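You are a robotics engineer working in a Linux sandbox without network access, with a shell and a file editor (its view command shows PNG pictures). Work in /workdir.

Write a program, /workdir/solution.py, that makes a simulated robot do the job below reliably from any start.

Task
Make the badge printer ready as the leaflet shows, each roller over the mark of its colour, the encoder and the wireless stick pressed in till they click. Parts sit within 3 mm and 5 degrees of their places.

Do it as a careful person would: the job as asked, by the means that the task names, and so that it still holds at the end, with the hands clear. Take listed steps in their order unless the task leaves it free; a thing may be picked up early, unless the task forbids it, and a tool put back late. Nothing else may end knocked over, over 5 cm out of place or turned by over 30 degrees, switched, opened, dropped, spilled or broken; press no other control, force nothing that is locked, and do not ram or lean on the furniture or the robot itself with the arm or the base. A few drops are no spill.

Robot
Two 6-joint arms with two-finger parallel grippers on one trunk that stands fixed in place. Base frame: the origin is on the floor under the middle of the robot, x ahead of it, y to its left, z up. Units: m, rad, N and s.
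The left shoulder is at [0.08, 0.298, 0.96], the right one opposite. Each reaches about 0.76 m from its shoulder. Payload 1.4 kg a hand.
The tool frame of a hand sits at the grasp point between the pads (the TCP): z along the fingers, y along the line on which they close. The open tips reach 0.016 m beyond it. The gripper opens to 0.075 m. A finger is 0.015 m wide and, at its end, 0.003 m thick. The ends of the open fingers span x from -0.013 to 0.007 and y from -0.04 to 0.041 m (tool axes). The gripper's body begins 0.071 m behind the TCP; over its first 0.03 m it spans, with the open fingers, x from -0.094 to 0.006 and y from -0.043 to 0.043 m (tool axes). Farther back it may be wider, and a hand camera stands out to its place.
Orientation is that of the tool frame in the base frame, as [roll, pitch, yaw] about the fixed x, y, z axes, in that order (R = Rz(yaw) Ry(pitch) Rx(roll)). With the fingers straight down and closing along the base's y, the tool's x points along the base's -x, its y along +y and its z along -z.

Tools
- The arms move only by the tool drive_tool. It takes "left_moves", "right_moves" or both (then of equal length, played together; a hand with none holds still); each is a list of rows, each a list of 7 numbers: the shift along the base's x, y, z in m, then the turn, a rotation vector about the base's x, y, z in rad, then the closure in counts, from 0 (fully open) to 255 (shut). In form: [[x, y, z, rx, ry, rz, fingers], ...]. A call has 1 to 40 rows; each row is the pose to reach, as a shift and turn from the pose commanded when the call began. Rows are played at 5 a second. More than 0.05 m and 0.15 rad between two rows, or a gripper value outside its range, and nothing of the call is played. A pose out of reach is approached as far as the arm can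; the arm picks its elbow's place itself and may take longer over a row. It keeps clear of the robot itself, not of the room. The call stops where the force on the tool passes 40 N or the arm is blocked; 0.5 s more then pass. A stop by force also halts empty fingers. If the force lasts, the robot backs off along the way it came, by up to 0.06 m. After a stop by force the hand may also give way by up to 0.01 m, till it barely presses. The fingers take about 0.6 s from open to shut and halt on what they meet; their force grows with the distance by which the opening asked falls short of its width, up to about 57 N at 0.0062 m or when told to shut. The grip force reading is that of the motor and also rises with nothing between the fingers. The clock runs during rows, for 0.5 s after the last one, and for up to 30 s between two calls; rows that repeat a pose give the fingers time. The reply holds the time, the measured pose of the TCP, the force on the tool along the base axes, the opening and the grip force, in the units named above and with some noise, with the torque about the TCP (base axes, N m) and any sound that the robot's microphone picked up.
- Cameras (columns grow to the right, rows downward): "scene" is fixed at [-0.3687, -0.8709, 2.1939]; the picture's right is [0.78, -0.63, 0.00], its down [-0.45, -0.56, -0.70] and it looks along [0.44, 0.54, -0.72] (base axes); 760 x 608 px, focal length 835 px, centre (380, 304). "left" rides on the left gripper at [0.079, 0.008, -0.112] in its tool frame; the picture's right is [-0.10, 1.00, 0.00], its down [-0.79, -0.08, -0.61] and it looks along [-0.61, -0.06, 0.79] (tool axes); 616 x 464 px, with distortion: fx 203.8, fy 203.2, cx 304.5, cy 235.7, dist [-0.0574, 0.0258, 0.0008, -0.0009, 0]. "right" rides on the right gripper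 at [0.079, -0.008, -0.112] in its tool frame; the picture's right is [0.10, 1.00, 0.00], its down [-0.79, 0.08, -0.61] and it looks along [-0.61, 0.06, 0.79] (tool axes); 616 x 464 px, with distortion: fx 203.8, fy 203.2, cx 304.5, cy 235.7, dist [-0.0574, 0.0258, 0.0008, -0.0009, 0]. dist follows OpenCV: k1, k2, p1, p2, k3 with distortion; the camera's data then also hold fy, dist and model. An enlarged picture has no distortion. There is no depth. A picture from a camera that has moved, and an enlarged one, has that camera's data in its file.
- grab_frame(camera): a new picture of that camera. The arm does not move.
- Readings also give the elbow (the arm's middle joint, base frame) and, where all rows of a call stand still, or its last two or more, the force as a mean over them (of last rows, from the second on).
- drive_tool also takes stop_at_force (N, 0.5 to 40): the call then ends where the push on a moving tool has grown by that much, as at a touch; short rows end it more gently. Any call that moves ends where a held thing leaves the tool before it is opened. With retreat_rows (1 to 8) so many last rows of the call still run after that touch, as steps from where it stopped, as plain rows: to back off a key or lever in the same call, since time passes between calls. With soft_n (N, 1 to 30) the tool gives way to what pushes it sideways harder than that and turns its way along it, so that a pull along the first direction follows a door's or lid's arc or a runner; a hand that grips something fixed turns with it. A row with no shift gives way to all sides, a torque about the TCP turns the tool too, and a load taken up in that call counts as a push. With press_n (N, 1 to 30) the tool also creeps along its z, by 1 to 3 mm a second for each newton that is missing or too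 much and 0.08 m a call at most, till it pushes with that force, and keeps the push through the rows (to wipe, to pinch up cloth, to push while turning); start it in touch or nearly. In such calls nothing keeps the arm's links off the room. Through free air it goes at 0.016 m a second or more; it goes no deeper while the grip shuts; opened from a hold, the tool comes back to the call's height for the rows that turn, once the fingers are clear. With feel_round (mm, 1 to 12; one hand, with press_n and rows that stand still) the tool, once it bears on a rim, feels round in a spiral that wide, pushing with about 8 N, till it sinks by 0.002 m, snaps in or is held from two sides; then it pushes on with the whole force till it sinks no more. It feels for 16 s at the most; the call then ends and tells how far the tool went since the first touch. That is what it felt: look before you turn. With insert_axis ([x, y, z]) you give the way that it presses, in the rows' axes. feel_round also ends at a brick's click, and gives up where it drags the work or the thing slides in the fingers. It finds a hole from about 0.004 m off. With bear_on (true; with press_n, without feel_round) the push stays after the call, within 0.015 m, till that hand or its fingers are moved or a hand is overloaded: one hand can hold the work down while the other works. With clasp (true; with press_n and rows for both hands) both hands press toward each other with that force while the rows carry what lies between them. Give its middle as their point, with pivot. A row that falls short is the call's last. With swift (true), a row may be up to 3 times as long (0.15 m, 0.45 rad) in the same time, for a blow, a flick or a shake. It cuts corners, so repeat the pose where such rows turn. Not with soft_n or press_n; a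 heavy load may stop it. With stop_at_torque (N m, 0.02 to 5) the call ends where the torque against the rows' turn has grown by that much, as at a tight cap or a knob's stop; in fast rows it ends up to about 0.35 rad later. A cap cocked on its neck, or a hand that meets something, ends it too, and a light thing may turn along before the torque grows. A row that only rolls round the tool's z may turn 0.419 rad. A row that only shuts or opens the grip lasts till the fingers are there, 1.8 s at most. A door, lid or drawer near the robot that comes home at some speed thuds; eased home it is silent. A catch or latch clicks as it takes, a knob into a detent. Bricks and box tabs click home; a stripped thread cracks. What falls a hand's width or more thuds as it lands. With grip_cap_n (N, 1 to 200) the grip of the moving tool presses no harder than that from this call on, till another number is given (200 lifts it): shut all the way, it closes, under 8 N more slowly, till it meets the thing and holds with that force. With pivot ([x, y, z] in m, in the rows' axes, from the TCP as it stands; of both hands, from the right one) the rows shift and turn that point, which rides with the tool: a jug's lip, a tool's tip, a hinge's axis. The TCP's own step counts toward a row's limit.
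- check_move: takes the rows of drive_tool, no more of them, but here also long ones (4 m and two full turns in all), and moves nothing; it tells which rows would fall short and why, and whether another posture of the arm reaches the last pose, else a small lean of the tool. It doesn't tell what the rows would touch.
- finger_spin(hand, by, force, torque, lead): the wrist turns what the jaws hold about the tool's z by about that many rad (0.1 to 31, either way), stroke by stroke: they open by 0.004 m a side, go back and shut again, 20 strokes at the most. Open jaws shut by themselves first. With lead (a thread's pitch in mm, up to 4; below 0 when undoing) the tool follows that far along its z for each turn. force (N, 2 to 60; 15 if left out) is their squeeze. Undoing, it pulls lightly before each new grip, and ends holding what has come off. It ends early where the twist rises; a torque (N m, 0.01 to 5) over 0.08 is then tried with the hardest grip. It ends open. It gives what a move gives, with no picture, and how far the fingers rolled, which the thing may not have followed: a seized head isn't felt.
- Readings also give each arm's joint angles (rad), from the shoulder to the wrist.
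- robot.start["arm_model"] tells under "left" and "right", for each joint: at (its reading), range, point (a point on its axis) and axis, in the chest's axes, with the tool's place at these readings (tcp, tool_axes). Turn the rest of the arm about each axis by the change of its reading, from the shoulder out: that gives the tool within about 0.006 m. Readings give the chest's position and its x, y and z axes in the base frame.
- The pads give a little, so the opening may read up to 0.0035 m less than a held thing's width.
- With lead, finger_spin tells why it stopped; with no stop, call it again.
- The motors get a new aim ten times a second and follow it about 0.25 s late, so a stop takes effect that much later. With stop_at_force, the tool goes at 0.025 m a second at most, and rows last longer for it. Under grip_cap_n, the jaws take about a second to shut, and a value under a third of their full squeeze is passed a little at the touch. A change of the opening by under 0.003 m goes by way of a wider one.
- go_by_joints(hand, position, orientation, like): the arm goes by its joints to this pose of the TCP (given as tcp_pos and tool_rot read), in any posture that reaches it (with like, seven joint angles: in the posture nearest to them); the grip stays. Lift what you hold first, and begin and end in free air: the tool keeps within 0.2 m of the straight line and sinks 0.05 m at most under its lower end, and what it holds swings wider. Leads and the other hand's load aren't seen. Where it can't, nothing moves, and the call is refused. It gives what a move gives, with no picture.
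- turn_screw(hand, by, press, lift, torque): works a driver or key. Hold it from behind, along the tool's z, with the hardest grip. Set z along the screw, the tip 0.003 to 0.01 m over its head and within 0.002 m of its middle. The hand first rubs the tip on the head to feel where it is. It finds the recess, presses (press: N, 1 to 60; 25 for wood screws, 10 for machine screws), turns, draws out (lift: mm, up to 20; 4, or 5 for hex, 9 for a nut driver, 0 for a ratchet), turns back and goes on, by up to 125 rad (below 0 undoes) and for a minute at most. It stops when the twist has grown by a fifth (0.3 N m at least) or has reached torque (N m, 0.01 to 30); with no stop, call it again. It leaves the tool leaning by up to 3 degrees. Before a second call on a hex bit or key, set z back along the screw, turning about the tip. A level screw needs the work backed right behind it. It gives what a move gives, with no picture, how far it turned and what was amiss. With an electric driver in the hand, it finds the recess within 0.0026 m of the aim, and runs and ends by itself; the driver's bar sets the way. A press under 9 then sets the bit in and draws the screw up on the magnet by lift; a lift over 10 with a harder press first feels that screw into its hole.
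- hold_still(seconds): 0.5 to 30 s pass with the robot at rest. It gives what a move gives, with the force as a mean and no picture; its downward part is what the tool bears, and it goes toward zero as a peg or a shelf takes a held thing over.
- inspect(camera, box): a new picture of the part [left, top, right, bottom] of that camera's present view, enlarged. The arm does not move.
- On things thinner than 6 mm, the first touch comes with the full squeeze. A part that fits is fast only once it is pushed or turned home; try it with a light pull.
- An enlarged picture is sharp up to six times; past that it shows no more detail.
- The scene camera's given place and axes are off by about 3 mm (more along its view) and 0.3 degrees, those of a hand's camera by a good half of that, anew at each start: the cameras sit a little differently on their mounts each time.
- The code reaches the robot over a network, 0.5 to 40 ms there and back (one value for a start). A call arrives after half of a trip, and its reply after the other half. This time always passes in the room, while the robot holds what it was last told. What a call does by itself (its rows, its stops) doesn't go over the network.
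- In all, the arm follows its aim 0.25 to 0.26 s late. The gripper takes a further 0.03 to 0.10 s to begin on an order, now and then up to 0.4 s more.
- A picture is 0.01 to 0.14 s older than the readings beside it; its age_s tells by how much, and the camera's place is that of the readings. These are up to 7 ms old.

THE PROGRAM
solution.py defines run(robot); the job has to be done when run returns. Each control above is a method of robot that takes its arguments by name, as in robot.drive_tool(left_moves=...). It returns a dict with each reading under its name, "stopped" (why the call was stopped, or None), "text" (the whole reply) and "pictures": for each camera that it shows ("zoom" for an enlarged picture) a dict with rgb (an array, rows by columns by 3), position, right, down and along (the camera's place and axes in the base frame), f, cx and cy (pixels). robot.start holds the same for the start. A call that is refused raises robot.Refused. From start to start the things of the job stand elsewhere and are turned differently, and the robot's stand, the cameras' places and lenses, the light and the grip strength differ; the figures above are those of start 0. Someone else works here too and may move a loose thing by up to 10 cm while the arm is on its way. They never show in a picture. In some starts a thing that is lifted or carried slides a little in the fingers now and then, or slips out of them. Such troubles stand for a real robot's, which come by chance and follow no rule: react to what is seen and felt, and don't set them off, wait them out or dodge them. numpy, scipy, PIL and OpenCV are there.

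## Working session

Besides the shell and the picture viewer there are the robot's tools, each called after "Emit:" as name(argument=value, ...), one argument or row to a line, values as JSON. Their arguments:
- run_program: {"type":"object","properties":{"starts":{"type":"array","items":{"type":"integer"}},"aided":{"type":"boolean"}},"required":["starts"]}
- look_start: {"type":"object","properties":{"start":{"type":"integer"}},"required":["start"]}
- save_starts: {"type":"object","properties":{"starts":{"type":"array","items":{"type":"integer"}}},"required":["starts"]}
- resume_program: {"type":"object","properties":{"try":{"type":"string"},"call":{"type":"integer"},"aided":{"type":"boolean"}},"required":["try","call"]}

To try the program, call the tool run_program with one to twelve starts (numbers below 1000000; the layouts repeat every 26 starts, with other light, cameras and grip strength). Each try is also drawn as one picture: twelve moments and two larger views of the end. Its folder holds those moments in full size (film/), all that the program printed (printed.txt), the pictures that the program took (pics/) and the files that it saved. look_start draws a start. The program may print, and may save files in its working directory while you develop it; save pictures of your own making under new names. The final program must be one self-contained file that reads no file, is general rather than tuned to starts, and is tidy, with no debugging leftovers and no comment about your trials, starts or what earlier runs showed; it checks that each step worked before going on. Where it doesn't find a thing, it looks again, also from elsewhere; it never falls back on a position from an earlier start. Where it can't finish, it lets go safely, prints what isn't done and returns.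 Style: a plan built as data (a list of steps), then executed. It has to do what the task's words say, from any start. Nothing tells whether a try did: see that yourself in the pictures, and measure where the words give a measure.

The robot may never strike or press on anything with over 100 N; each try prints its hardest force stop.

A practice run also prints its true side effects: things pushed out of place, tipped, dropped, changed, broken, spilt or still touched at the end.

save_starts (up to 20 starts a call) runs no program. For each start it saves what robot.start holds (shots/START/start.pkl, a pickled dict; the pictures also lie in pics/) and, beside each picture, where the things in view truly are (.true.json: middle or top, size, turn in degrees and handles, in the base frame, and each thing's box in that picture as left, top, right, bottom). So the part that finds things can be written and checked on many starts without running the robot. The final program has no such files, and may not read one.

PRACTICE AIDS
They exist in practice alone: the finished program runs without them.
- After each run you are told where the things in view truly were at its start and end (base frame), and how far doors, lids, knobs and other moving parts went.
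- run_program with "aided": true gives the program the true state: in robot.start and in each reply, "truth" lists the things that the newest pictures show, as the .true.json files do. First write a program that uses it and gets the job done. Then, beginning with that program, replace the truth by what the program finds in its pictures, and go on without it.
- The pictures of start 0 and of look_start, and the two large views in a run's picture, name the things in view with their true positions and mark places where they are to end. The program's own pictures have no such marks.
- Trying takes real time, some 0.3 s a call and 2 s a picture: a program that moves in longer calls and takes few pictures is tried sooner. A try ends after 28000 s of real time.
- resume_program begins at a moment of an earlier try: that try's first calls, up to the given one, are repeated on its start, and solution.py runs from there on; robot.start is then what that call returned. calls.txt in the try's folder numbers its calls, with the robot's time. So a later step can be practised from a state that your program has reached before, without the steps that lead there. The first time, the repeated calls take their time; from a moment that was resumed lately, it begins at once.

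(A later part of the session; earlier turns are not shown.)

```bash
cd /workdir/dev; cat src/f_plan.py
```

```text
# ---------------------------------------------------------------- choosing grasps

HALF_TURN = spin(2, np.pi)
DETOUR, AWKWARD = 2.5, 4.0
PICK_SPARES, PLACE_SPARES = (0.018, 0.012, 0.008), (0.009, 0.005, 0.003)
HAND_CORNERS = np.array([(-96, 43, -62), (-96, -43, -62), (100, 20, -112), (100, -20, -112), (0, 0, 16)]) * MM


def awkwardness(arm, tools, lift):
    """The cost of the arm's postures at some poses of the tool, and of lifting it from there."""
    steep, camera_low = -tools[..., 2, 2], -tools[..., 2, 0]
    fair = (steep > -0.1) & (np.min(tools[..., 2, :3] @ HAND_CORNERS.T, -1) + tools[..., 2, 3] > TABLE)
    cost = np.where(fair, 1.5 * (1 - steep) + np.clip(camera_low - 0.5, 0, None), np.inf)
    cost[fair] += np.maximum(*(strain(arm.joints_for(frame(UP * height) @ tools[fair])) for height in (0, lift)))
    return cost


def jaws(tools, skin):
    """Where the fingers of some tools would meet the skin of a part, along their y."""
    local = carry_each(inv(tools).astype(np.float32), skin) / MM
    x, y, z = np.moveaxis(local, -1, 0)
    between = (z < FINGER[-1, 0] - 1) & (x < FINGER[-1, 2]) & (x > np.interp(z, FINGER[:, 0], FINGER[:, 1])) & (np.abs(y) < 38)
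    return np.array([np.where(between, side * y, -99).max(1) for side in (1, -1)]) * MM


class Grasps:
    """Ways to grip a part, and their costs. Of each there is the tool's pose in the part's axes and the width
    between the pads, first as they meet it and then once it has turned flat against them."""

    def __init__(self, rows):
        self.met, self.met_widths, self.held, self.held_widths, self.costs = (np.array(column) for column in zip(*rows))

    @classmethod
    def of(cls, part, askew):
        """The grasps that meet a part's faces squarely and, if asked for, those that are slewed or banked."""
        tilts = spin(1, np.arange(-90, 91, 5) * DEG) @ np.diag([-1.0, 1, -1, 1]) @ frame(-PAD)
        rows = []
        for point, axis, width, cost, skews in part.holds:
            squares = frame(point) @ spin(2, np.array([0, np.pi]) + (1 - axis) * np.pi / 2)[:, None]
            held = (squares @ tilts).reshape(-1, 4, 4)
            rows += [(tool, width, tool, width, cost) for tool in held]
            skin = askew and skews and part.shape.skin(point, 0.05)
            for slew, bank in skews if askew else ():
                met = (squares @ spin(2, slew * DEG) @ spin(0, bank * DEG) @ tilts).reshape(-1, 4, 4)
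                rows += [(tool @ frame((0, (a - b) / 2, 0)), max(round(a + b, 3), width) + 0.001, square, width,
                          cost + 0.8 + abs(slew) / 20 + abs(bank) / 8)
                         for tool, square, a, b in zip(met, held, *jaws(met, skin)) if 0.8 * width < a + b < FULL_GAP - 0.007]
        return cls(rows)


class Station:
    """A pose at which an arm takes or leaves a part, and what each grasp costs there; at a seat, how far the part falls."""

    def __init__(self, arm, part, grasps, pose, obstacles, taking, cost=0.0, drop=None):
        self.arm, self.grasps, self.pose, self.obstacles, self.drop = arm, grasps, pose, obstacles, drop
        if taking:
            self.tools, self.widths, self.spares, self.own = pose @ grasps.met, grasps.met_widths, PICK_SPARES, [(part.shape, pose)]
        else:
            self.tools, self.widths, self.spares, self.own = pose @ grasps.held, grasps.held_widths, PLACE_SPARES, []
        self.costs = cost + awkwardness(arm, self.tools, LIFT if drop is None else part.guide + 0.012 - drop)
        self.gaps = np.zeros(len(self.costs))

    def examine(self, chosen):
        """Adds the cost of crowding to some grasps, and settles how wide their fingers open."""
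        chosen = chosen[(self.gaps[chosen] == 0) & np.isfinite(self.costs[chosen])]
        for width in set(self.widths[chosen]):
            some = chosen[self.widths[chosen] == width]
            gaps, joints = np.minimum(width + np.array(self.spares), FULL_GAP), self.arm.joints_for(self.tools[some])
            shares = np.minimum([self.arm.room(joints, gap, self.obstacles + self.own) for gap in gaps],
                                self.arm.room(joints, width, self.obstacles))
            tried = np.where(shares > 0.25, 4 * (1 - shares) ** 2, np.inf) + 0.15 * np.arange(len(gaps))[:, None]
            self.costs[some] += tried.min(0)
            self.gaps[some] = gaps[tried.argmin(0)]


class Move:
    """One carrying of a part between two stations, with the grasp that suits both best."""

    def __init__(self, source, target, bound=np.inf):
        self.source, self.target, self.arm, grasps = source, target, source.arm, source.grasps
        while True:
            costs = grasps.costs + source.costs + target.costs
            order = np.argsort(costs)[:20]
            best, self.cost = order[0], costs[order[0]]
            if self.cost >= bound:
                self.cost = np.inf
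                break
            if source.gaps[best] and target.gaps[best]:
                break
            order = order[costs[order] < bound]
            source.examine(order)
            target.examine(order[np.isfinite(source.costs[order])])
        self.met, self.held, self.gap = grasps.met[best], grasps.held[best], source.gaps[best]
        self.met_width, self.held_width = grasps.met_widths[best], grasps.held_widths[best]


def best_move(sources, targets, bound=np.inf):
    best = None
    for source in sources:
        for target in targets:
            if target.arm is source.arm:
                move = Move(source, target, bound)
                if move.cost < bound:
                    best, bound = move, move.cost
    return best


def seat_stations(arms, part, grasps, obstacles):
    """The part at its seat, either way round, or a little above to be let fall into it."""
    return [Station(arm, part, grasps, shifted(part.seat() @ flip, UP * drop), obstacles, False, 0.3 * rank, drop)
            for rank, drop in enumerate(part.drops) for arm in arms for flip in (np.eye(4), HALF_TURN)]


def is_free(part, poses, things, ground):
    """Whether a part at some poses on the table, all in one stance, is clear of the other things and among them."""
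    low, high = part.shape.low, part.shape.high
    outline = np.array(list(product(*(np.linspace(a, b, int((b - a) / 0.02) + 2) for a, b in zip(low, high)))))
    heights = carry(poses[0], outline)[:, 2]
    outlines = carry_each(poses, outline[heights < heights.min() + MM]) + UP * 1.002
    blocks = [(thing.block, shifted(thing.pose, UP)) for thing in things if thing is not part]
    edge = cv2.convexHull(ground.astype(np.float32))[:, 0]
    inward = unit((np.roll(edge, -1, 0) - edge) @ [[0, 1], [-1, 0]])
    among = np.all(outlines.mean(1)[:, :2] @ inward.T - np.sum(edge * inward, 1) > 0.6 * norm(high[:2]), 1)
    return among & (room(outlines, 0.0, 0.018, blocks) >= 1)


def free_spots(part, things, ground):
    """Poses among some points known to be on the table where a part can be set down."""
    places = list(product(*(np.arange(low, high, 0.025) for low, high in zip(ground.min(0), ground.max(0)))))
    found = []
    for stance in part.stances:
        height = TABLE - carry(stance, part.shape.corners)[:, 2].min()
        poses = np.array([frame((x, y, height)) for x, y in places])[:, None] @ spin(2, np.arange(16) * np.pi / 8) @ stance
        poses = poses.reshape(-1, 4, 4)
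        found.append(poses[is_free(part, poses, things, ground)])
    return np.concatenate(found)


def plan_move(part, arms, things, ground):
    """The best move toward the seat: straight there, or to a spot on the table for a new grasp."""
    obstacles = [(thing.shape, thing.pose) for thing in things if thing is not part]
    best, bound = None, np.inf
    square = Grasps.of(part, False)
    for askew in (False, True):
        grasps = Grasps.of(part, True) if askew else square
        sources = [Station(arm, part, grasps, part.pose, obstacles, True) for arm in arms]
        best = best_move(sources, seat_stations(arms, part, grasps, obstacles), bound) or best
        bound = best.cost if best else np.inf
        if bound > DETOUR + 0.5:
            seats = seat_stations(arms, part, square, obstacles)
            best = detour(part, sources, seats, obstacles, free_spots(part, things, ground), bound) or best
        bound = best.cost if best else np.inf
        if bound < AWKWARD:
            break
    return best


def hope(stations, spots):
    """For each of some spots, the least cost that a move between it and one of the stations may have."""
    least, grasps = np.full(len(spots), np.inf), stations[0].grasps
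    for arm in dict.fromkeys(station.arm for station in stations):
        own = [station for station in stations if station.arm is arm]
        for station in own:
            station.examine(np.argsort(grasps.costs + station.costs)[:1500])
        costs = grasps.costs + np.min([np.where(station.gaps, station.costs, np.inf) for station in own], 0)
        order = np.argsort(costs)[:np.isfinite(costs).sum()]
        firsts = np.unique(np.round(grasps.held[order, :3, :3], 2) + 0.0, axis=0, return_index=True)[1]
        for k in order[np.sort(firsts)[:70]]:
            least = np.minimum(least, costs[k] + awkwardness(arm, spots @ grasps.held[k], LIFT))
    return least


def detour(part, sources, seats, obstacles, spots, bound):
    """The best move to one of some spots from which the part can go on to its seat; its cost is that of both."""
    extra = DETOUR + 0.5 * norm(spots[:, :3, 3] - part.pose[:3, 3], axis=1)
    hopes, best = extra + hope(seats, spots), None
    spots, extra, hopes = (column[hopes < bound] for column in (spots, extra, hopes))
    hopes += hope(sources, spots)
    for n in np.argsort(hopes)[:60]:
        if hopes[n] >= bound:
            break
        there = best_move(sources, [Station(source.arm, part, source.grasps, spots[n], obstacles, False)
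                                    for source in sources], bound - extra[n])
        onward = there and best_move([Station(source.arm, part, seats[0].grasps, spots[n], obstacles, True)
                                      for source in sources], seats, bound - extra[n] - there.cost)
        if onward:
            best = there
            best.cost = bound = extra[n] + there.cost + onward.cost
    return best


def plan_release(arm, things, ground, wanted, to_seat):
    """Where an arm can best leave a part as it holds it: at the seat if asked to, or else on the table near a pose.

    A part that has swung in the fingers may be set down on its edge, with the hand as it was when it took it."""
    part = arm.held
    present, first = (Grasps([(inv(hold), arm.gap) * 2 + (0.0,)]) for hold in (arm.hold, arm.first_hold))
    obstacles = [(thing.shape, thing.pose) for thing in things if thing is not part]

    def best(stations):
        for station in stations:
            station.examine(np.zeros(1, int))
        return min((station for station in stations if np.isfinite(station.costs[0])), key=lambda s: s.costs[0], default=None)

    def on_table(grasps):
        spots = free_spots(part, things, ground)
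        costs = 10 * norm(spots[:, :2, 3] - wanted[:2, 3], axis=1) + 3 * norm(spots[:, :3, :3] - wanted[:3, :3], axis=(1, 2))
        order = np.argsort(costs + awkwardness(arm, spots @ grasps.held[0], LIFT))[:200]
        return best([Station(arm, part, grasps, spots[n], obstacles, False, costs[n]) for n in order])

    return to_seat and best(seat_stations([arm], part, present, obstacles)) or on_table(present) or on_table(first)
```

```bash
cd /workdir/dev; cat src/g_find.py
```

```text
# ---------------------------------------------------------------- finding things

CELL, CELLS = 1.5 * MM, 440


def rectangles(view, height, half, paints, covered, count=3):
    """The likeliest poses of a level rectangle of some paints at some height, outside some shapes."""
    colours = cv2.GaussianBlur(view.soft, (0, 0), 0.9)
    tints = tint(colours) - view.grey
    like = np.max([likeness(tints, PAINT_NAMES.index(paint), 0.55) for paint in paints], 0).astype(np.float32)
    for shape, pose in covered:
        pixels, depth = view.project(carry(pose, shape.corners))
        if np.sum(depth > 0.03) > 2:
            cv2.fillConvexPoly(like, cv2.convexHull(pixels[depth > 0.03].astype(np.int32)), 0)
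    like[[0, -1]] = like[:, [0, -1]] = 0
    layers = np.dstack([np.log(colours + 6), like])
    eye, along = view.pose[:3, 3], view.rays(view.size[None] / 2)[0]
    middle = eye + along * (eye[2] - height) / max(-along[2], 0.6)
    lens = np.array([[view.f, 0, view.centre[0]], [0, view.f, view.centre[1]], [0, 0, 1]])
    grid = np.array([[CELL, 0, -CELL * CELLS / 2], [0, CELL, -CELL * CELLS / 2], [0, 0, 0], [0, 0, 1]])
    sides = np.round(np.array(half) / CELL).astype(int)
    slack, found = 3 + 2 * (sides.max() > 22), []
    for yaw in np.linspace(0, np.pi / 2, 9 + sides.max() // 5, endpoint=False):
        plane = flat(*middle[:2], height, yaw) @ grid
        top = cv2.warpPerspective(layers, lens @ (inv(view.pose) @ plane)[:3], (CELLS, CELLS),
                                  flags=cv2.INTER_LINEAR | cv2.WARP_INVERSE_MAP, borderMode=cv2.BORDER_REPLICATE)
        across, down = (cv2.transform(cv2.Sobel(top, -1, *order) ** 2, np.array([[1.0, 1, 1, 0]])) for order in ((1, 0), (0, 1)))
        upright = cv2.dilate(across / (across + 8 * down + 0.12), np.ones((1, slack)))
        level = cv2.dilate(down / (down + 8 * across + 0.12), np.ones((slack, 1)))
        for quarter, (a, b) in enumerate((sides, sides[::-1])):
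            walls, floors = cv2.blur(upright, (1, 2 * b - 1)) + 0.1, cv2.blur(level, (2 * a - 1, 1)) + 0.1
            score = np.roll(walls, a, 1) * np.roll(walls, -a, 1) * np.roll(floors, b, 0) * np.roll(floors, -b, 0)
            score = np.sqrt(score) * cv2.blur(top[..., 3], (2 * a - 1, 2 * b - 1)) ** 2
            for _ in range(count):
                _, best, _, (u, v) = cv2.minMaxLoc(score)
                cv2.circle(score, (u, v), int(min(a, b)), 0, -1)
                found.append((best, flat(*(plane @ (u, v, 1))[:3], yaw + quarter * np.pi / 2)))
    chosen = []
    for score, pose in sorted(found, key=lambda option: -option[0]):
        steps = [offset(other, pose) for _, other in chosen]
        if score > 0.08 and all(norm(step[:2]) > min(half) or abs(np.sin(step[5])) > 0.5 for step in steps):
            chosen.append((score, pose))
            if len(chosen) == count:
                break
    return chosen


def guesses(view, shape, faces, covered):
    """Poses at which a shape may stand on the table in a view, each with its promise from 0 to 1."""
    lopsided = any(centre[1] for centre, _, _ in faces)
    for centre, half, paints in faces:
        for score, pose in rectangles(view, TABLE - shape.low[2] + centre[2], half, paints, covered):
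            for flip in (np.eye(4), HALF_TURN)[:1 + lopsided]:
                yield min(score / 0.55, 1) ** 0.4, pose @ flip @ frame(-centre)


def limits(across, along, height, tilt, yaw):
    return np.array([across * MM, along * MM, height * MM, tilt * DEG, tilt * DEG, yaw * DEG])


def level_doubt(mm, degrees, pose=np.eye(4)):
    """The doubt about something that stands on the table, in the axes of its pose."""
    axes = adjoint(frame(rotation=pose[:3, :3]))
    return axes.T @ np.diag(limits(mm, mm, 0.3, 0.1, degrees) ** 2) @ axes


def clash(thing, pose, other):
    """Whether a thing at some pose would stand where another does."""
    relative = inv(other.pose) @ pose
    return any(shape.gap(carry(step, np.r_[points, points / 2] * (1, 1, 0)) * (1, 1, 0) + (0, 0, shape.middle[2])).min() < -0.004
               for shape, step, points in ((other.block, relative, thing.outline), (thing.block, inv(relative), other.outline)))


DOUBTFUL, FAIR, SURE = 0.33, 0.45, 0.55
UNSEEN, SURPRISE, VAGUE = level_doubt(40, 30), spread(3.5, 0.6), 12 * MM
# The things that are easiest to tell come first, and are then kept out of the search for the others.
SEARCH_ORDER = ["roller rest", "ribbon cassette", "hood", "stick stand", "card weight", "encoder", "feed roller",
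                "cleaning roller", "wireless stick", "hopper lid", "hopper", "card stack", "catcher"]
# Rounds of looking: for the left and the right hand x, y, z, then the angles of hand_rotation in degrees.
# The first two cover the table, the third shows what lies behind the printer.
LOOKOUTS = [
    [(0.49, 0.42, 1.05, 0, 35), (0.49, -0.14, 1.05, 0, 35)],
    [(0.36, 0.42, 1.02, 0, 14), (0.36, -0.14, 1.02, 0, 14)],
    [(0.6, 0.32, 0.99, 0, 28, 90), (0.59, -0.18, 0.99, 0, 30, -90)],
    [(0.52, 0.22, 1.0, -10, 26), (0.48, -0.36, 1.0, -10, 26)],
    [(0.47, 0.56, 1.0, 15, 26), (0.47, -0.02, 1.0, 15, 26)],
    [(0.36, 0.26, 0.98, 0, 14), (0.34, -0.34, 0.98, 0, 14)],
    [(0.33, 0.56, 0.98, 15, 14), (0.33, 0.0, 0.98, 15, 14)],
]
WHOLE, HALVES = [108, 10, 508, 310], ([50, 30, 350, 255], [266, 30, 566, 255])


class Bench:
    """The arms, the things on the table, and all that has to do with seeing them."""

    def __init__(self, robot):
        self.belief = Belief()
        self.arms = [Arm(robot, name, self.belief) for name in SIDES]
        self.printer, self.leaflet = make_printer(), make_leaflet()
        self.parts = {part.name: part for part in make_parts(self.printer)}
        self.holders = make_holders(self.parts)
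        self.stock = [self.printer, self.leaflet, *self.holders, *self.parts.values()]
        self.fitted, self.ground = self.printer.load, None

    def things(self, but=None):
        return [thing for thing in self.stock if thing.pose is not None and thing is not but]

    def scene(self, *but):
        return [(thing.shape, thing.pose) for thing in self.things() if thing not in but]

    def blocks(self, but=None):
        return [(thing.shape if thing is self.leaflet else thing.block, thing.pose) for thing in self.things(but)]

    def holder_of(self, part):
        return next((holder for holder in self.holders if part in holder.load), None)

    def loose(self):
        """The things that stand on the table by themselves, in the order of the search."""
        return sorted((thing for thing in self.stock[2:] if thing not in self.fitted and not self.holder_of(thing)),
                      key=lambda thing: SEARCH_ORDER.index(thing.name))

    def put(self, thing, pose, doubt, carrier=None):
        thing.pose = pose
        self.belief.renew(thing, doubt)
        if carrier:
            self.belief.tie(thing, carrier)

    def forget(self, thing):
        for each in (thing, *thing.load):
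            each.pose, each.merit = None, 0.0

    def observe(self, arm, view, thing, widely=True):
        """Takes in what a picture from an arm's present pose tells about a thing; gives the merit of that."""
        view.pose = arm.tool @ arm.mount
        shape, others = thing.loaded()[0], self.scene(thing, *thing.load) + arm.body()
        doubt = self.belief.doubt(arm, thing.pose, thing)
        vague = np.diag(doubt)[:3].max() > VAGUE ** 2
        fit = (align_widely if vague else align)([view], shape, thing.pose, doubt, others)
        if vague and fit.merit < FAIR:
            return 0.0
        if widely and 0 < fit.quality < 0.55:
            to_thing = adjoint(inv(thing.pose) @ arm.tool)
            wider = align([view], shape, thing.pose, doubt + to_thing @ SURPRISE @ to_thing.T, others)
            if wider.quality > max(fit.quality + 0.1, 0.35) and wider.count > 6:
                self.belief.fade(arm, 1.0, np.pad(SURPRISE, (0, 6)))
                fit = wider
        if fit.quality < 0.3 or fit.count < 6:
            return 0.0
        self.belief.learn(arm, thing, fit)
        return fit.merit

    def sightings(self, arm, view, thing):
        """The places in a view where a thing may be, each as merit, guess and fit."""
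        view.pose = arm.tool @ arm.mount
        shape, faces = thing.loaded()
        sure = [(other.shape, other.pose) for other in self.things(thing)
                if (self.holder_of(other) or other).merit >= SURE and other not in thing.load]
        for promise, guess in guesses(view, shape, faces, sure + arm.body()[:1]):
            ray, rough = unit(carry(inv(guess), view.pose[:3, 3])), np.diag([0, 0, 0, 0, 0, (4 * DEG) ** -2])
            rough[:3, :3] = (np.eye(3) - np.outer(ray, ray)) / (4 * MM) ** 2
            fit = align([view], shape, guess, inv(inv(self.belief.doubt(arm, guess) + UNSEEN) + rough), sure + arm.body())
            yield promise * fit.merit, guess, fit

    def search(self, views, thing, least):
        """Takes the best sighting of a thing, if that is better than the last and than any other at its place."""
        options = [(*sighting, arm, view) for arm, view in views for sighting in self.sightings(arm, view, thing)]
        for merit, guess, fit, arm, view in sorted(options, key=lambda option: -option[0]):
            rivals = [other for other in [self.printer] + self.loose()
                      if other is not thing and other.pose is not None and clash(thing, fit.pose, other)]
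            if merit > max([least, thing.merit] + [other.merit + (other is self.printer) for other in rivals]):
                for other in rivals:
                    self.forget(other)
                self.put(thing, guess, UNSEEN)
                self.belief.learn(arm, thing, fit)
                for part, place in thing.load.items():
                    self.put(part, thing.pose @ place, level_doubt(1, 1), thing)
                thing.merit = max([merit] + [self.observe(*other, thing) for other in views if other[1] is not view])
                return

    def search_leaflet(self, views):
        """Tries the leaflet at places behind the printer."""
        for arm, view in views:
            view.pose = arm.tool @ arm.mount
        others = self.scene(self.leaflet) + [piece for arm in self.arms for piece in arm.body()]
        fit = max((align([view for _, view in views], self.leaflet.shape, self.printer.pose @ flat(x, y, 0, yaw * DEG),
                         level_doubt(20, 4) + spread(1, 0.3), others)
                   for x, y, yaw in product((0.19, 0.24, 0.29), (-0.1, -0.05, 0, 0.05, 0.1), (-7, 7))),
                  key=lambda fit: fit.quality * fit.count)
        merit = fit.quality * fit.count / (fit.count + 15)
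        if merit > self.leaflet.merit:
            self.put(self.leaflet, fit.pose, level_doubt(1, 0.1), self.printer)
            self.leaflet.merit = merit

    def study(self, views):
        """Looks in pictures from the arms' present poses for what is known, and then for all that is not sure."""
        for thing in [self.printer] + self.loose():
            if thing.pose is not None:
                thing.merit = max(thing.merit, *[self.observe(arm, view, thing) for arm, view in views])
        if self.printer.merit < SURE:
            self.search(views, self.printer, FAIR)
        if self.printer.pose is None:
            return
        self.printer.merit = 1.0
        if self.leaflet.merit < FAIR:
            self.search_leaflet(views)
        for least in (SURE, DOUBTFUL):
            for thing in self.loose():
                if thing.merit < SURE:
                    self.search(views, thing, least)

    def look_round(self, lookouts):
        goals = {arm: frame(row[:3], hand_rotation(*np.radians(row[3:]))) for arm, row in zip(self.arms, lookouts)}
        for arm in sorted(self.arms, key=lambda arm: arm.side * (arm.tool[1, 3] - goals[arm][1, 3])):
            if arm.grey is None:
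                arm.go_to(goals[arm])
                arm.grey = arm.picture(WHOLE).grey
                arm.find_fingers()
                arm.set_fingers(0)
            else:
                arm.opening = 0
                arm.travel(goals[arm], self.blocks())
        self.study([(arm, arm.picture(half)) for arm in self.arms for half in HALVES])

    def survey(self):
        """Looks from one place after another until all that is needed has been found."""
        for thing in self.loose():
            thing.merit = min(thing.merit, FAIR)
        for count, lookouts in enumerate(LOOKOUTS + LOOKOUTS[:2]):
            self.look_round(lookouts)
            needed = [self.printer] + [thing for thing in self.loose() if thing.load or thing not in self.holders]
            if count and all(thing.merit >= FAIR for thing in needed):
                break
        missing = [thing.name for thing in needed if thing.pose is None]
        if missing:
            raise Stuck("not found: " + ", ".join(missing))
        if self.ground is None:
            self.ground = np.concatenate([carry(thing.pose, thing.block.corners)[:, :2] for thing in self.things()])
```

```bash
cd /workdir/dev; cat src/h_job.py; cat sim.py devlog.py
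```

```text
# ---------------------------------------------------------------- doing the job

def grip_doubt(along, across, pitch, other):
    """The doubt about a part between the pads, in the tool's axes."""
    return np.diag(np.r_[np.array([along, across, along]) * MM, np.array([other, pitch, other]) * DEG] ** 2)


JUST_GRIPPED, FIRM, SLID = grip_doubt(1.5, 0.8, 2, 1.2), grip_doubt(0.3, 0.2, 0.5, 0.3), grip_doubt(4, 0.8, 7, 1.2)
ASKEW = grip_doubt(7, 1.5, 12, 5)
HOVER, NUDGE, ENTRIES, TURNS = 0.006, 5.0, 16, 14
SPOTS = np.array(list(product(np.linspace(-4, 4, 21) * MM, repeat=2)))
IN_PLACE = limits(2.8, 2.8, 2.5, 3.5, 3.5)


def caught(misses, catch):
    """The chance that guides catch a part that seems to miss them by some shifts."""
    return 1 / (1 + np.sum((misses / catch) ** 4, -1))


def half_turns(seat, pose):
    return HALF_TURN if (inv(seat) @ pose)[0, 0] < 0 else np.eye(4)


class Job(Bench):
    """Takes the parts to their seats, and makes up for what goes wrong on the way."""

    # -- looking

    def fit_held(self, arm, view, hold, doubt, method):
        to_part, view.pose = adjoint(inv(hold) @ frame(PAD)), arm.tool @ arm.mount
        return method([view], arm.held.shape, arm.tool @ hold, to_part @ doubt @ to_part.T, self.scene(arm.held) + arm.body())

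    def find_hold(self, arm, holds):
        """Finds out how a part has come to lie in the fingers, where that may be far from each of some ways."""
        view = arm.picture_of(np.concatenate([carry(arm.tool @ hold, arm.held.block.corners) for hold in holds]), 30)
        fit = max((self.fit_held(arm, view, hold, ASKEW, align_widely) for hold in holds), key=lambda fit: fit.merit)
        if fit.merit > 0.27:
            arm.hold = inv(arm.tool) @ fit.pose
            arm.correct(0)

    def observe_held(self, arm, view):
        """Measures how a part lies in the fingers; it counts as slid only if that fits clearly better."""
        fits = [self.fit_held(arm, view, arm.hold, doubt, align) for doubt in (arm.hold_doubt, SLID, ASKEW)]
        fit = fits[np.argmax([fit.quality - odds for fit, odds in zip(fits, (0, 0.08, 0.16))])]
        if fit.quality > 0.27:
            arm.hold, arm.hold_doubt = inv(arm.tool) @ fit.pose, FIRM
            arm.correct(0)
        return fit.quality > 0.27

    def look_at_held(self, arm):
        """Makes sure that a part is still in the hand; where it is too thin to be felt, by sight."""
        seen = self.observe_held(arm, arm.picture_of(carry(arm.held.pose, arm.held.block.corners), 25))
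        if arm.gap < 0.5 * arm.grip or (not seen and arm.grip < 4 * MM):
            raise Lost("it slipped out of the fingers")

    def look_at(self, arm, part):
        """Measures where a part is, at first together with its holder; gives the merit of that."""
        thing = self.holder_of(part) or part
        size = np.sqrt(np.diag(self.belief.doubt(arm, thing.pose, thing))[:3].max())
        view = arm.picture_of(np.r_[carry(part.pose, part.block.corners), carry(thing.pose, thing.block.corners)], 14 + 3000 * size)
        merit = self.observe(arm, view, thing)
        if merit and thing is not part:
            self.observe(arm, view, part, widely=False)
        return merit

    def look_for(self, arm, part, least):
        """Makes sure that a part is where it was; where it is seen with too little merit, it is sought close by."""
        merit, thing, before = self.look_at(arm, part), self.holder_of(part) or part, part.pose
        if merit < least and thing.pose[2, 3] < TABLE + 0.02:
            view = arm.picture(WHOLE)
            thing.merit = self.observe(arm, view, thing) + 0.1
            self.search([(arm, view)], thing, FAIR)
        if norm((part.pose - before)[:2, 3]) > 0.015 or abs(np.sin(heading(inv(before) @ part.pose))) > 0.15:
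            raise Trouble("it has been moved")
        if not merit:
            raise Lost("it is not where it was")
        part.pose = part.pose @ half_turns(before, part.pose)

    def look_at_seat(self, arm, part):
        around = part.block.corners + np.sign(part.block.corners - part.block.middle) * (0.03, 0.03, 0)
        view = arm.picture_of(np.r_[carry(part.seat(), around), carry(part.pose, part.block.corners)], 6)
        if arm.held:
            self.observe_held(arm, view)
        self.observe(arm, view, self.printer)
        if part.base is not self.printer:
            self.observe(arm, view, part.base, widely=False)
        return view

    def is_seated(self, arm, part):
        """Looks at a part that has been let go at its seat; where it is hidden or seems amiss, also from higher up."""
        flip, amiss = half_turns(part.seat(), part.pose), 0
        for rise in (0.04, 0.025, 0.025):
            arm.glide(shifted(arm.tool, UP * rise))
            self.put(part, part.seat() @ flip, level_doubt(0.4, 0.4), part.base)
            view = self.look_at_seat(arm, part)
            doubt, others = self.belief.doubt(arm, part.pose, part), self.scene(part) + arm.body()
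            near, far = (align([view], part.shape, part.pose, doubt + more, others) for more in (0, spread(5, 6)))
            beside = np.any(np.abs(offset(part.seat() @ flip, far.pose)) > IN_PLACE)
            if beside and far.merit > max(near.merit + 0.07, 0.25) and not part.click:
                amiss += 1
                if amiss == 2:
                    self.put(part, far.pose, spread(1, 1), part.base)
                    return False
            elif max(near.merit, far.merit) > 0.25:
                self.observe(arm, view, part, widely=False)
                return True
        return True

    # -- handling

    def pick(self, part, move):
        arm = move.arm
        for other in self.arms:
            if other is not arm:
                other.fold(self.blocks())
        tips = carry(part.pose @ move.met, fingers(0).corners)[:, 2].min()
        clear = carry(part.pose, part.shape.corners)[:, 2].max() - tips + 0.008
        arm.opening = move.gap
        arm.travel(shifted(part.pose @ move.met, UP * (clear + 0.035)), self.blocks())
        pads, fine = frame(PAD), np.diag(1 / limits(2, 1.2, 1.5, 2, 2))
        self.look_for(arm, part, SURE)
        arm.glide(shifted(part.pose @ move.met, UP * clear))
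        self.look_for(arm, part, DOUBTFUL)
        arm.settle(shifted(part.pose @ move.met, UP * clear) @ pads, pads, fine / 2)
        arm.glide(part.pose @ move.met)
        arm.settle(part.pose @ move.met @ pads, pads, fine)
        arm.set_fingers(0)
        if not move.held_width - 0.005 < arm.gap < move.met_width + 0.003:
            part.misses += 1
            raise Lost("the fingers missed it")
        arm.held, arm.grip = part, arm.gap
        arm.hold = arm.first_hold = inv(move.held)
        arm.hold_doubt = JUST_GRIPPED
        for holder in self.holders:
            holder.load.pop(part, None)
        arm.glide(shifted(arm.tool, UP * LIFT))
        if move.met_width > move.held_width:
            self.find_hold(arm, [inv(move.held), inv(move.met)])

    def line_up(self, arm, part, gate):
        """Brings a part, by sight, to where a turn of the shoulder alone takes it down through a pose."""
        across = 0.4 * part.catch
        sizes = np.r_[across, across, 3 * MM, 1.7 * DEG, 1.7 * DEG, np.clip(across / norm(part.shape.high[:2]), 0.4 * DEG, 2 * DEG)]
        for left in range(4, -1, -1):
            self.look_at_seat(arm, part)
            dip = arm.motions(arm.hold)[:, 1]
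            shear = np.eye(6) - np.outer(dip / dip[2] * (1, 1, 0, 1, 1, 1), np.eye(6)[2])
            goal, measure = gate() @ nudge(dip / dip[2] * HOVER), shear / sizes[:, None]
            if not left or norm(measure @ offset(part.pose, goal)) < 1.3:
                return dip
            arm.settle(goal, arm.hold, measure, 3)

    def lower(self, arm, part, goal, beyond):
        """Lowers a part in short steps until it is down or goes no further; tells the height that is left."""
        urge, height = np.zeros(6), part.pose[2, 3] - goal[2, 3]
        while height > 0.0015:
            way, step = goal[:2, 3] - part.pose[:2, 3], min(height + beyond, 0.009)
            short = arm.follow(arm.line(arm.tool, shifted(arm.tool, np.r_[way, -step])), 0.004, urge=urge)
            before, height = height, part.pose[2, 3] - goal[2, 3]
            if before - height < 0.0012:
                break
            urge += 0.5 * short
        return height

    def press(self, arm, force):
        arm.follow(arm.line(arm.tool, shifted(arm.tool, -UP * 0.002)), 0.008, -UP * force)

    def push_home(self, arm, part, goal, beyond):
        """Takes a part down to a pose, with a push where it catches or has to click; tells whether it got there."""
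        if part.click:
            for force in (part.click, 1.4 * part.click):
                self.press(arm, force)
                if "snap" in arm.heard or part.pose[2, 3] - goal[2, 3] > part.guide - 0.002:
                    break
            return "snap" in arm.heard
        height = self.lower(arm, part, goal, beyond)
        while height > 0.0025:
            self.press(arm, NUDGE)
            before, height = height, self.lower(arm, part, goal, beyond)
            if before - height < 0.002:
                break
        self.look_at_seat(arm, part)
        return part.pose[2, 3] - goal[2, 3] < min(0.003, part.guide / 2)

    def insert(self, arm, part, station):
        """Tries to enter a part into its guides, each time where they are then likeliest to be."""
        flip = half_turns(part.seat(), station.pose)
        drop = station.drop * (not part.click)
        level, spot, odds = part.guide, np.zeros(2), np.exp(-norm(SPOTS, axis=1) / 0.0007)

        def goal(height):
            return part.seat() @ frame((*spot, height)) @ flip

        arm.heard = ""
        arm.travel(goal(level + 0.025) @ inv(arm.hold), self.blocks(part))
        self.look_at_seat(arm, part)
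        for _ in range(ENTRIES):
            arm.glide(goal(level + HOVER) @ inv(arm.hold))
            dip = self.line_up(arm, part, lambda: goal(level))
            depth = part.pose[2, 3] - goal(level - 0.004)[2, 3]
            arm.follow(np.array([arm.joints, arm.joints - np.eye(6)[1] * depth / dip[2]]), 0.004)
            tried = carry(inv(part.seat()), part.pose[:3, 3])[:2]
            if self.push_home(arm, part, goal(drop), 0.002 * (drop == 0)):
                return
            height = part.pose[2, 3] - part.seat()[2, 3]
            level = part.guide if height > part.guide - 0.008 else height
            odds *= 1 - 0.6 * caught(SPOTS - tried, part.catch)
            spot = SPOTS[np.argmax(caught(SPOTS[:, None] - SPOTS, part.catch) @ odds)]
            arm.glide(shifted(arm.tool, UP * (level + HOVER + 0.004 - height)))
        raise Trouble("it does not go in")

    def release(self, arm, station):
        arm.held = None
        arm.set_fingers(station.gaps[0])

    def seat(self, arm, part, station):
        self.insert(arm, part, station)
        self.release(arm, station)
        if not self.is_seated(arm, part):
            raise Trouble("it does not sit right")
        self.fitted[part] = part.place

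    def set_down(self, arm, part, station):
        def resting(height):
            pose = station.tools[0] @ arm.hold
            return shifted(pose, UP * (TABLE + height - carry(pose, part.shape.corners)[:, 2].min()))

        arm.travel(resting(0.025) @ inv(arm.hold), self.blocks(part))
        self.observe(arm, arm.picture(WHOLE), self.printer)
        self.look_at_held(arm)
        arm.glide(resting(0.008) @ inv(arm.hold))
        self.lower(arm, part, resting(0), 0.003)
        self.release(arm, station)
        self.put(part, station.pose, level_doubt(4, 4, station.pose))
        arm.glide(shifted(arm.tool, UP * 0.04))
        if not self.look_at(arm, part):
            raise Lost("it did not stay where it was put")

    def deliver(self, arm, wanted, to_seat):
        """Leaves a part at its seat, if asked to and the way it is held allows that, or else near a wanted pose."""
        part = arm.held
        self.look_at_held(arm)
        station = plan_release(arm, self.things(), self.ground, wanted, to_seat)
        if station is None:
            raise Stuck("there is no place to put it")
        (self.set_down if station.drop is None else self.seat)(arm, part, station)

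    def advance(self, part):
        """Does the next thing that brings a part nearer to its seat."""
        holding = [arm for arm in self.arms if arm.held]
        if holding:
            self.deliver(holding[0], part.pose, False)
        elif part.pose is None:
            self.survey()
        else:
            move = plan_move(part, self.arms, self.things(), self.ground)
            if move is None:
                raise Stuck("no grasp reaches it")
            self.pick(part, move)
            self.deliver(move.arm, move.target.pose, move.target.drop is not None)

    def lose(self, part):
        """Frees the fingers and gives up the place of a part; at first its holder's too, which may have been moved."""
        for arm in self.arms:
            arm.held = None
            if arm.opening == 0 and arm.gap > 1 * MM:
                arm.set_fingers(min(arm.gap + 0.01, FULL_GAP))
        holder = self.holder_of(part)
        if holder and part.misses > 1:
            del holder.load[part]
        self.forget(self.holder_of(part) or part)

    # -- the steps of the plan

    def fit(self, name):
        part = self.parts[name]
        for _ in range(TURNS):
            try:
                self.advance(part)
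            except Trouble as trouble:
                print(f"{name}: {trouble}")
                if isinstance(trouble, Lost):
                    self.lose(part)
            if part in self.fitted:
                return
        raise Stuck("too many attempts have failed")

    def withdraw(self):
        """Lets go of what is still held, on the table, and takes both hands away."""
        for arm in self.arms:
            with suppress(Trouble, Stuck):
                if arm.held:
                    self.deliver(arm, arm.held.pose, False)
            with suppress(Trouble):
                arm.fold(self.blocks())


PLAN = [
    ("find the printer and its parts", Job.survey),
    ("lay the red feed roller over the red mark", Job.fit, "feed roller"),
    ("lay the blue cleaning roller over the blue mark", Job.fit, "cleaning roller"),
    ("press the encoder in till it clicks", Job.fit, "encoder"),
    ("put the ribbon cassette in", Job.fit, "ribbon cassette"),
    ("put the hood on", Job.fit, "hood"),
    ("stand the hopper in its place", Job.fit, "hopper"),
    ("put the blank cards into the hopper", Job.fit, "card stack"),
    ("lay the weight on the cards", Job.fit, "card weight"),
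    ("put the lid on the hopper", Job.fit, "hopper lid"),
    ("stand the catcher in its place", Job.fit, "catcher"),
    ("press the wireless stick in till it clicks", Job.fit, "wireless stick"),
]


def run(robot):
    job = Job(robot)
    for done, (_, action, *arguments) in enumerate(PLAN):
        try:
            action(job, *arguments)
        except (Trouble, Stuck) as trouble:
            print(f"Stopped: {trouble}. Not done: " + "; ".join(words for words, *_ in PLAN[done:]))
            break
    else:
        print("The printer is ready.")
    job.withdraw()
from lib import *
D=os.path.dirname(os.path.abspath(__file__)) if '__file__' in globals() else '.'
LAY={int(k):v for k,v in json.load(open('/workdir/dev/layouts.json')).items()}
LAY[4].update({'badge printer':dict(centre=[0.58,0.13,.79],yaw=-90),'stick stand':dict(LAY[4]['wireless stick'])})
LAY[8].update({'badge printer':dict(centre=[0.53,0.18,.79],yaw=-90)})
LF={int(k):v for k,v in json.load(open('/workdir/dev/leaflets.json')).items()}
NAMES={'feed roller':'feed roller','cleaning roller':'cleaning roller','encoder':'card encoder','ribbon cassette':'ribbon cassette','hood':'printer hood','hopper':'card hopper','card stack':'blank card stack','card weight':'card weight','hopper lid':'hopper lid','catcher':'card catcher','wireless stick':'wireless stick','printer':'badge printer','roller rest':'roller rest','stick stand':'stick stand'}
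class R:
    def __init__(s,n): s.start=pickle.load(open('/workdir/shots/%d/start.pkl'%n,'rb'))
def world(s):
    L=LAY[s%26]; b=Bench(R(s))
    for t in b.stock:
        if t.name=='leaflet': x,y,a=LF[s%26]; t.pose=b.printer.pose@flat(x*MM,y*MM,0,a*DEG); continue
        e=L[NAMES[t.name]]; c=e['centre']
        t.pose=flat(c[0],c[1],{'feed roller':.757,'cleaning roller':.757,'wireless stick':.75}.get(t.name,.74),(e['yaw']+90)*DEG)
    b.ground=np.concatenate([carry(t.pose,t.block.corners)[:,:2] for t in b.things()])
    return b
def descr(m,T):
    q=postures(m.arm.side,T)
    return 't%d%s/b%d'%(np.arccos(-T[2,2])/DEG+.5,'du'[int(T[2,0]>0)],q[2]/DEG)
if __name__=='__main__':
  for s in [int(a) for a in sys.argv[1:]] or range(20):
    b=world(s); t0=time.time(); out=[]
    for p in b.parts.values():
        seat=p.seat(); o=p.name.split()[-1][:4]+':'
        for leg in range(3):
            m=plan_move(p,b.arms,b.things(),b.ground)
            if m is None: o+='FAIL'; break
            p.pose=m.target.pose; seated=norm(p.pose[:2,3]-seat[:2,3])<.002; drop=p.pose[2,3]-seat[2,3] if seated else 0
            o+='%s%.1f w%d %s>%s'%(m.arm.name[0].upper(),m.cost,m.met_width/MM+.5,descr(m,m.source.pose@m.met),descr(m,m.target.pose@m.held))+' STAND'*int(m.target.pose[2,2]<.5)+(' d%d'%(drop/MM+.5) if drop>1e-4 else '')+(' skew%d/%d'%((np.arctan2(m.met[1,1],m.met[0,1])/DEG+45.5)%90-45,round(np.arcsin(m.met[2,1])/DEG)) if m.met_width!=m.held_width else '')
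            if seated: break
            o+=' + '
        if m is None or m.cost>3.5 or leg: out.append(o)
        p.pose=seat
    print(s,'P(%.2f,%.2f)'%tuple(b.printer.pose[:2,3]),'%.0fs'%(time.time()-t0),' | '.join(out),flush=True)

# ======== development only
import pickle, time, traceback, sys
np.set_printoptions(precision=2,suppress=True,linewidth=200)
_out=open('log.txt','w'); say=print
def log(*a): say(*a,file=_out,flush=True)
def print(*a): log('SAY',*a); say('t%d'%LOG['time'],str(a[0])[:110])
SC=np.r_[[1/MM]*3,[1/DEG]*3]
LOG=dict(n=0,fits=[],moves=[],calls=0,time=0,rounds=[])
def f6(v): return '['+' '.join('%.1f'%x for x in v)+']'
def wrap(cls,name,after):
    old=getattr(cls,name)
    def new(self,*a,**k):
        r=old(self,*a,**k); after(self,r,*a,**k); return r
    setattr(cls,name,new)
wrap(Job,'__init__',lambda s,r,robot: LOG.update(job=s))
def _pic(self,r,box): LOG['n']+=1; r.n=LOG['n']
wrap(Arm,'picture',_pic)
_align=align
def align(views,shape,prior,cov,others=(),**k):
    fit=_align(views,shape,prior,cov,others,**k)
    who=sys._getframe(1); who=(who.f_back if who.f_code.co_name.startswith('<') else who).f_code.co_name
    if who in ('sightings','search_leaflet','max','align_widely'): return fit
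    job=LOG['job']; names={id(t.shape):t.name for t in job.stock}; names[id(HAND_BODY)]='body'
    for g in range(77): names[id(fingers(g))]=g
    nm=names.get(id(shape)) or next((h.name for h in job.holders if shape.solids[0] is h.shape.solids[0]),'?'); n=getattr(views[0],'n',0)
    if fit.count: log('    pic%d %s q%.2f n%d d%s sd%s'%(n,nm,fit.quality,fit.count,f6(offset(prior,fit.pose)*SC),f6(np.sqrt(np.diag(cov))*SC)))
    LOG['fits'].append(dict(n=n,name=nm,who=who,cam=views[0].pose,grey=views[0].grey,prior=prior,cov=cov,others=[(names.get(id(s)),T) for s,T in others],pose=fit.pose,q=fit.quality))
    return fit
_aw=align_widely
def align_widely(views,shape,prior,cov,others):
    fit=_aw(views,shape,prior,cov,others)
    if fit.count: log('    pic%d WIDE q%.2f n%d d%s sd%s'%(getattr(views[0],'n',0),fit.quality,fit.count,f6(offset(prior,fit.pose)*SC),f6(np.sqrt(np.diag(cov))*SC)))
    return fit
def _study(self,r,views):
    log('ROUND',[v.n for a,v in views],' '.join('%s%.2f'%(t.name.split()[-1][:4],t.merit) for t in self.stock if t.merit and t not in self.fitted))
    LOG['rounds'].append(dict(views=[dict(n=v.n,arm=a.name,cam=a.tool@a.mount,tool=a.tool,grey=a.grey,motors=a.motors,mount=a.mount) for a,v in views],poses={t.name:t.pose for t in self.things()}))
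wrap(Bench,'study',_study)
wrap(Bench,'survey',lambda s,r: log('FOUND',', '.join('%s %s'%(t.name,f6([*t.pose[:2,3]/MM,heading(t.pose)/DEG])) for t in s.things())))
_follow=Arm.follow
def follow(self,route,pace,push=None,urge=0.0):
    free=pace!=.004
    q0=self.joints.copy(); sag=self.sag.copy(); st=self.sticking.copy(); r=_follow(self,route,pace,push,urge)
    T=self.frames(route[-1])[-1]; way=np.sign(route[-1]-route[-2])
    LOG['moves'].append(dict(arm=self.name,q0=q0,want=route[-1],got=self.joints.copy(),motors=self.motors.copy(),way=way,sag=sag,st=st,free=free,pace=pace,held=self.held and self.held.name,n=LOG['n']))
    log('  %s p%d%s dq%s miss%s mm%s gap%.1f t%.0f c%d'%(self.name[0],pace/MM,'' if push is None else ' push%d'%-push[2],f6((route[-1]-q0)/DEG),f6((self.joints-route[-1])/DEG),f6((self.tool[:3,3]-T[:3,3])/MM),self.gap/MM,LOG['time'],LOG['calls']),
          'REL'+f6(offset(self.held.seat(),self.held.pose)*SC) if self.held and norm(self.held.pose[:2,3]-self.held.seat()[:2,3])<.03 else '')
    return r
Arm.follow=follow
def _call(self,reply,control,**k):
    LOG['calls']+=1; LOG['time']=reply.get('time',LOG['time'])
    x=[l for l in reply.get('text','').split('\n') if not l.startswith(('left','right','time','chest','stops so far'))]
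    if control!='inspect' and (x or reply.get('stopped')): log('   !!',x)
wrap(Arm,'call',_call)
wrap(Arm,'set_fingers',lambda s,r,o: log('  fingers %.1f -> %.1f'%(o/MM,s.gap/MM)))
_plan=plan_move
def plan_move(part,*a):
    t0=time.time(); m=_plan(part,*a)
    if m is None: log('PLAN',part.name,'none'); return m
    d=lambda T: 'tilt%d%s q%s'%(np.arccos(-T[2,2])/DEG+.5,'du'[int(T[2,0]>0)],np.round(m.arm.joints_for(T)/DEG).astype(int))
    sk=' skew%d/%d'%((np.arctan2(m.met[1,1],m.met[0,1])/DEG+45.5)%90-45,round(np.arcsin(m.met[2,1])/DEG)) if m.met_width!=m.held_width else ''
    log('PLAN',part.name,m.arm.name,'cost%.1f w%d gap %d%s'%(m.cost,m.met_width/MM+.5,m.gap/MM,sk),d(m.source.pose@m.met),'->',d(m.target.pose@m.held),'to',f6(m.target.pose[:3,3]*1000),'STAND'*int(m.target.pose[2,2]<.5),'c%d'%LOG['calls'],'%.1fs'%(time.time()-t0))
    return m
_rel=plan_release
def plan_release(arm,*a):
    s=_rel(arm,*a); log('RELEASE',s and 'cost%.1f gap%d drop%s at%s'%(s.costs[0],s.gaps[0]/MM,s.drop,f6([*s.pose[:2,3]/MM,heading(s.pose)/DEG])),'wanted',f6([*a[2][:2,3]/MM,heading(a[2])/DEG]))
    if a[3] and (s is None or s.drop is None): say('t%d'%LOG['time'],'regrasp',arm.held.name)
    return s
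def _seated(self,r,arm,part):
    T=part.seat()@half_turns(part.seat(),part.pose); d=offset(T,part.pose)*SC; log('DONE',part.name,r,f6(d),'t%d'%LOG['time'])
wrap(Job,'is_seated',_seated)
_run=run
def run(robot):
    try: _run(robot)
    except Exception: say(traceback.format_exc()[-600:])
    finally: pickle.dump({k:v for k,v in LOG.items() if k!='job'},open('log.pkl','wb'))
```

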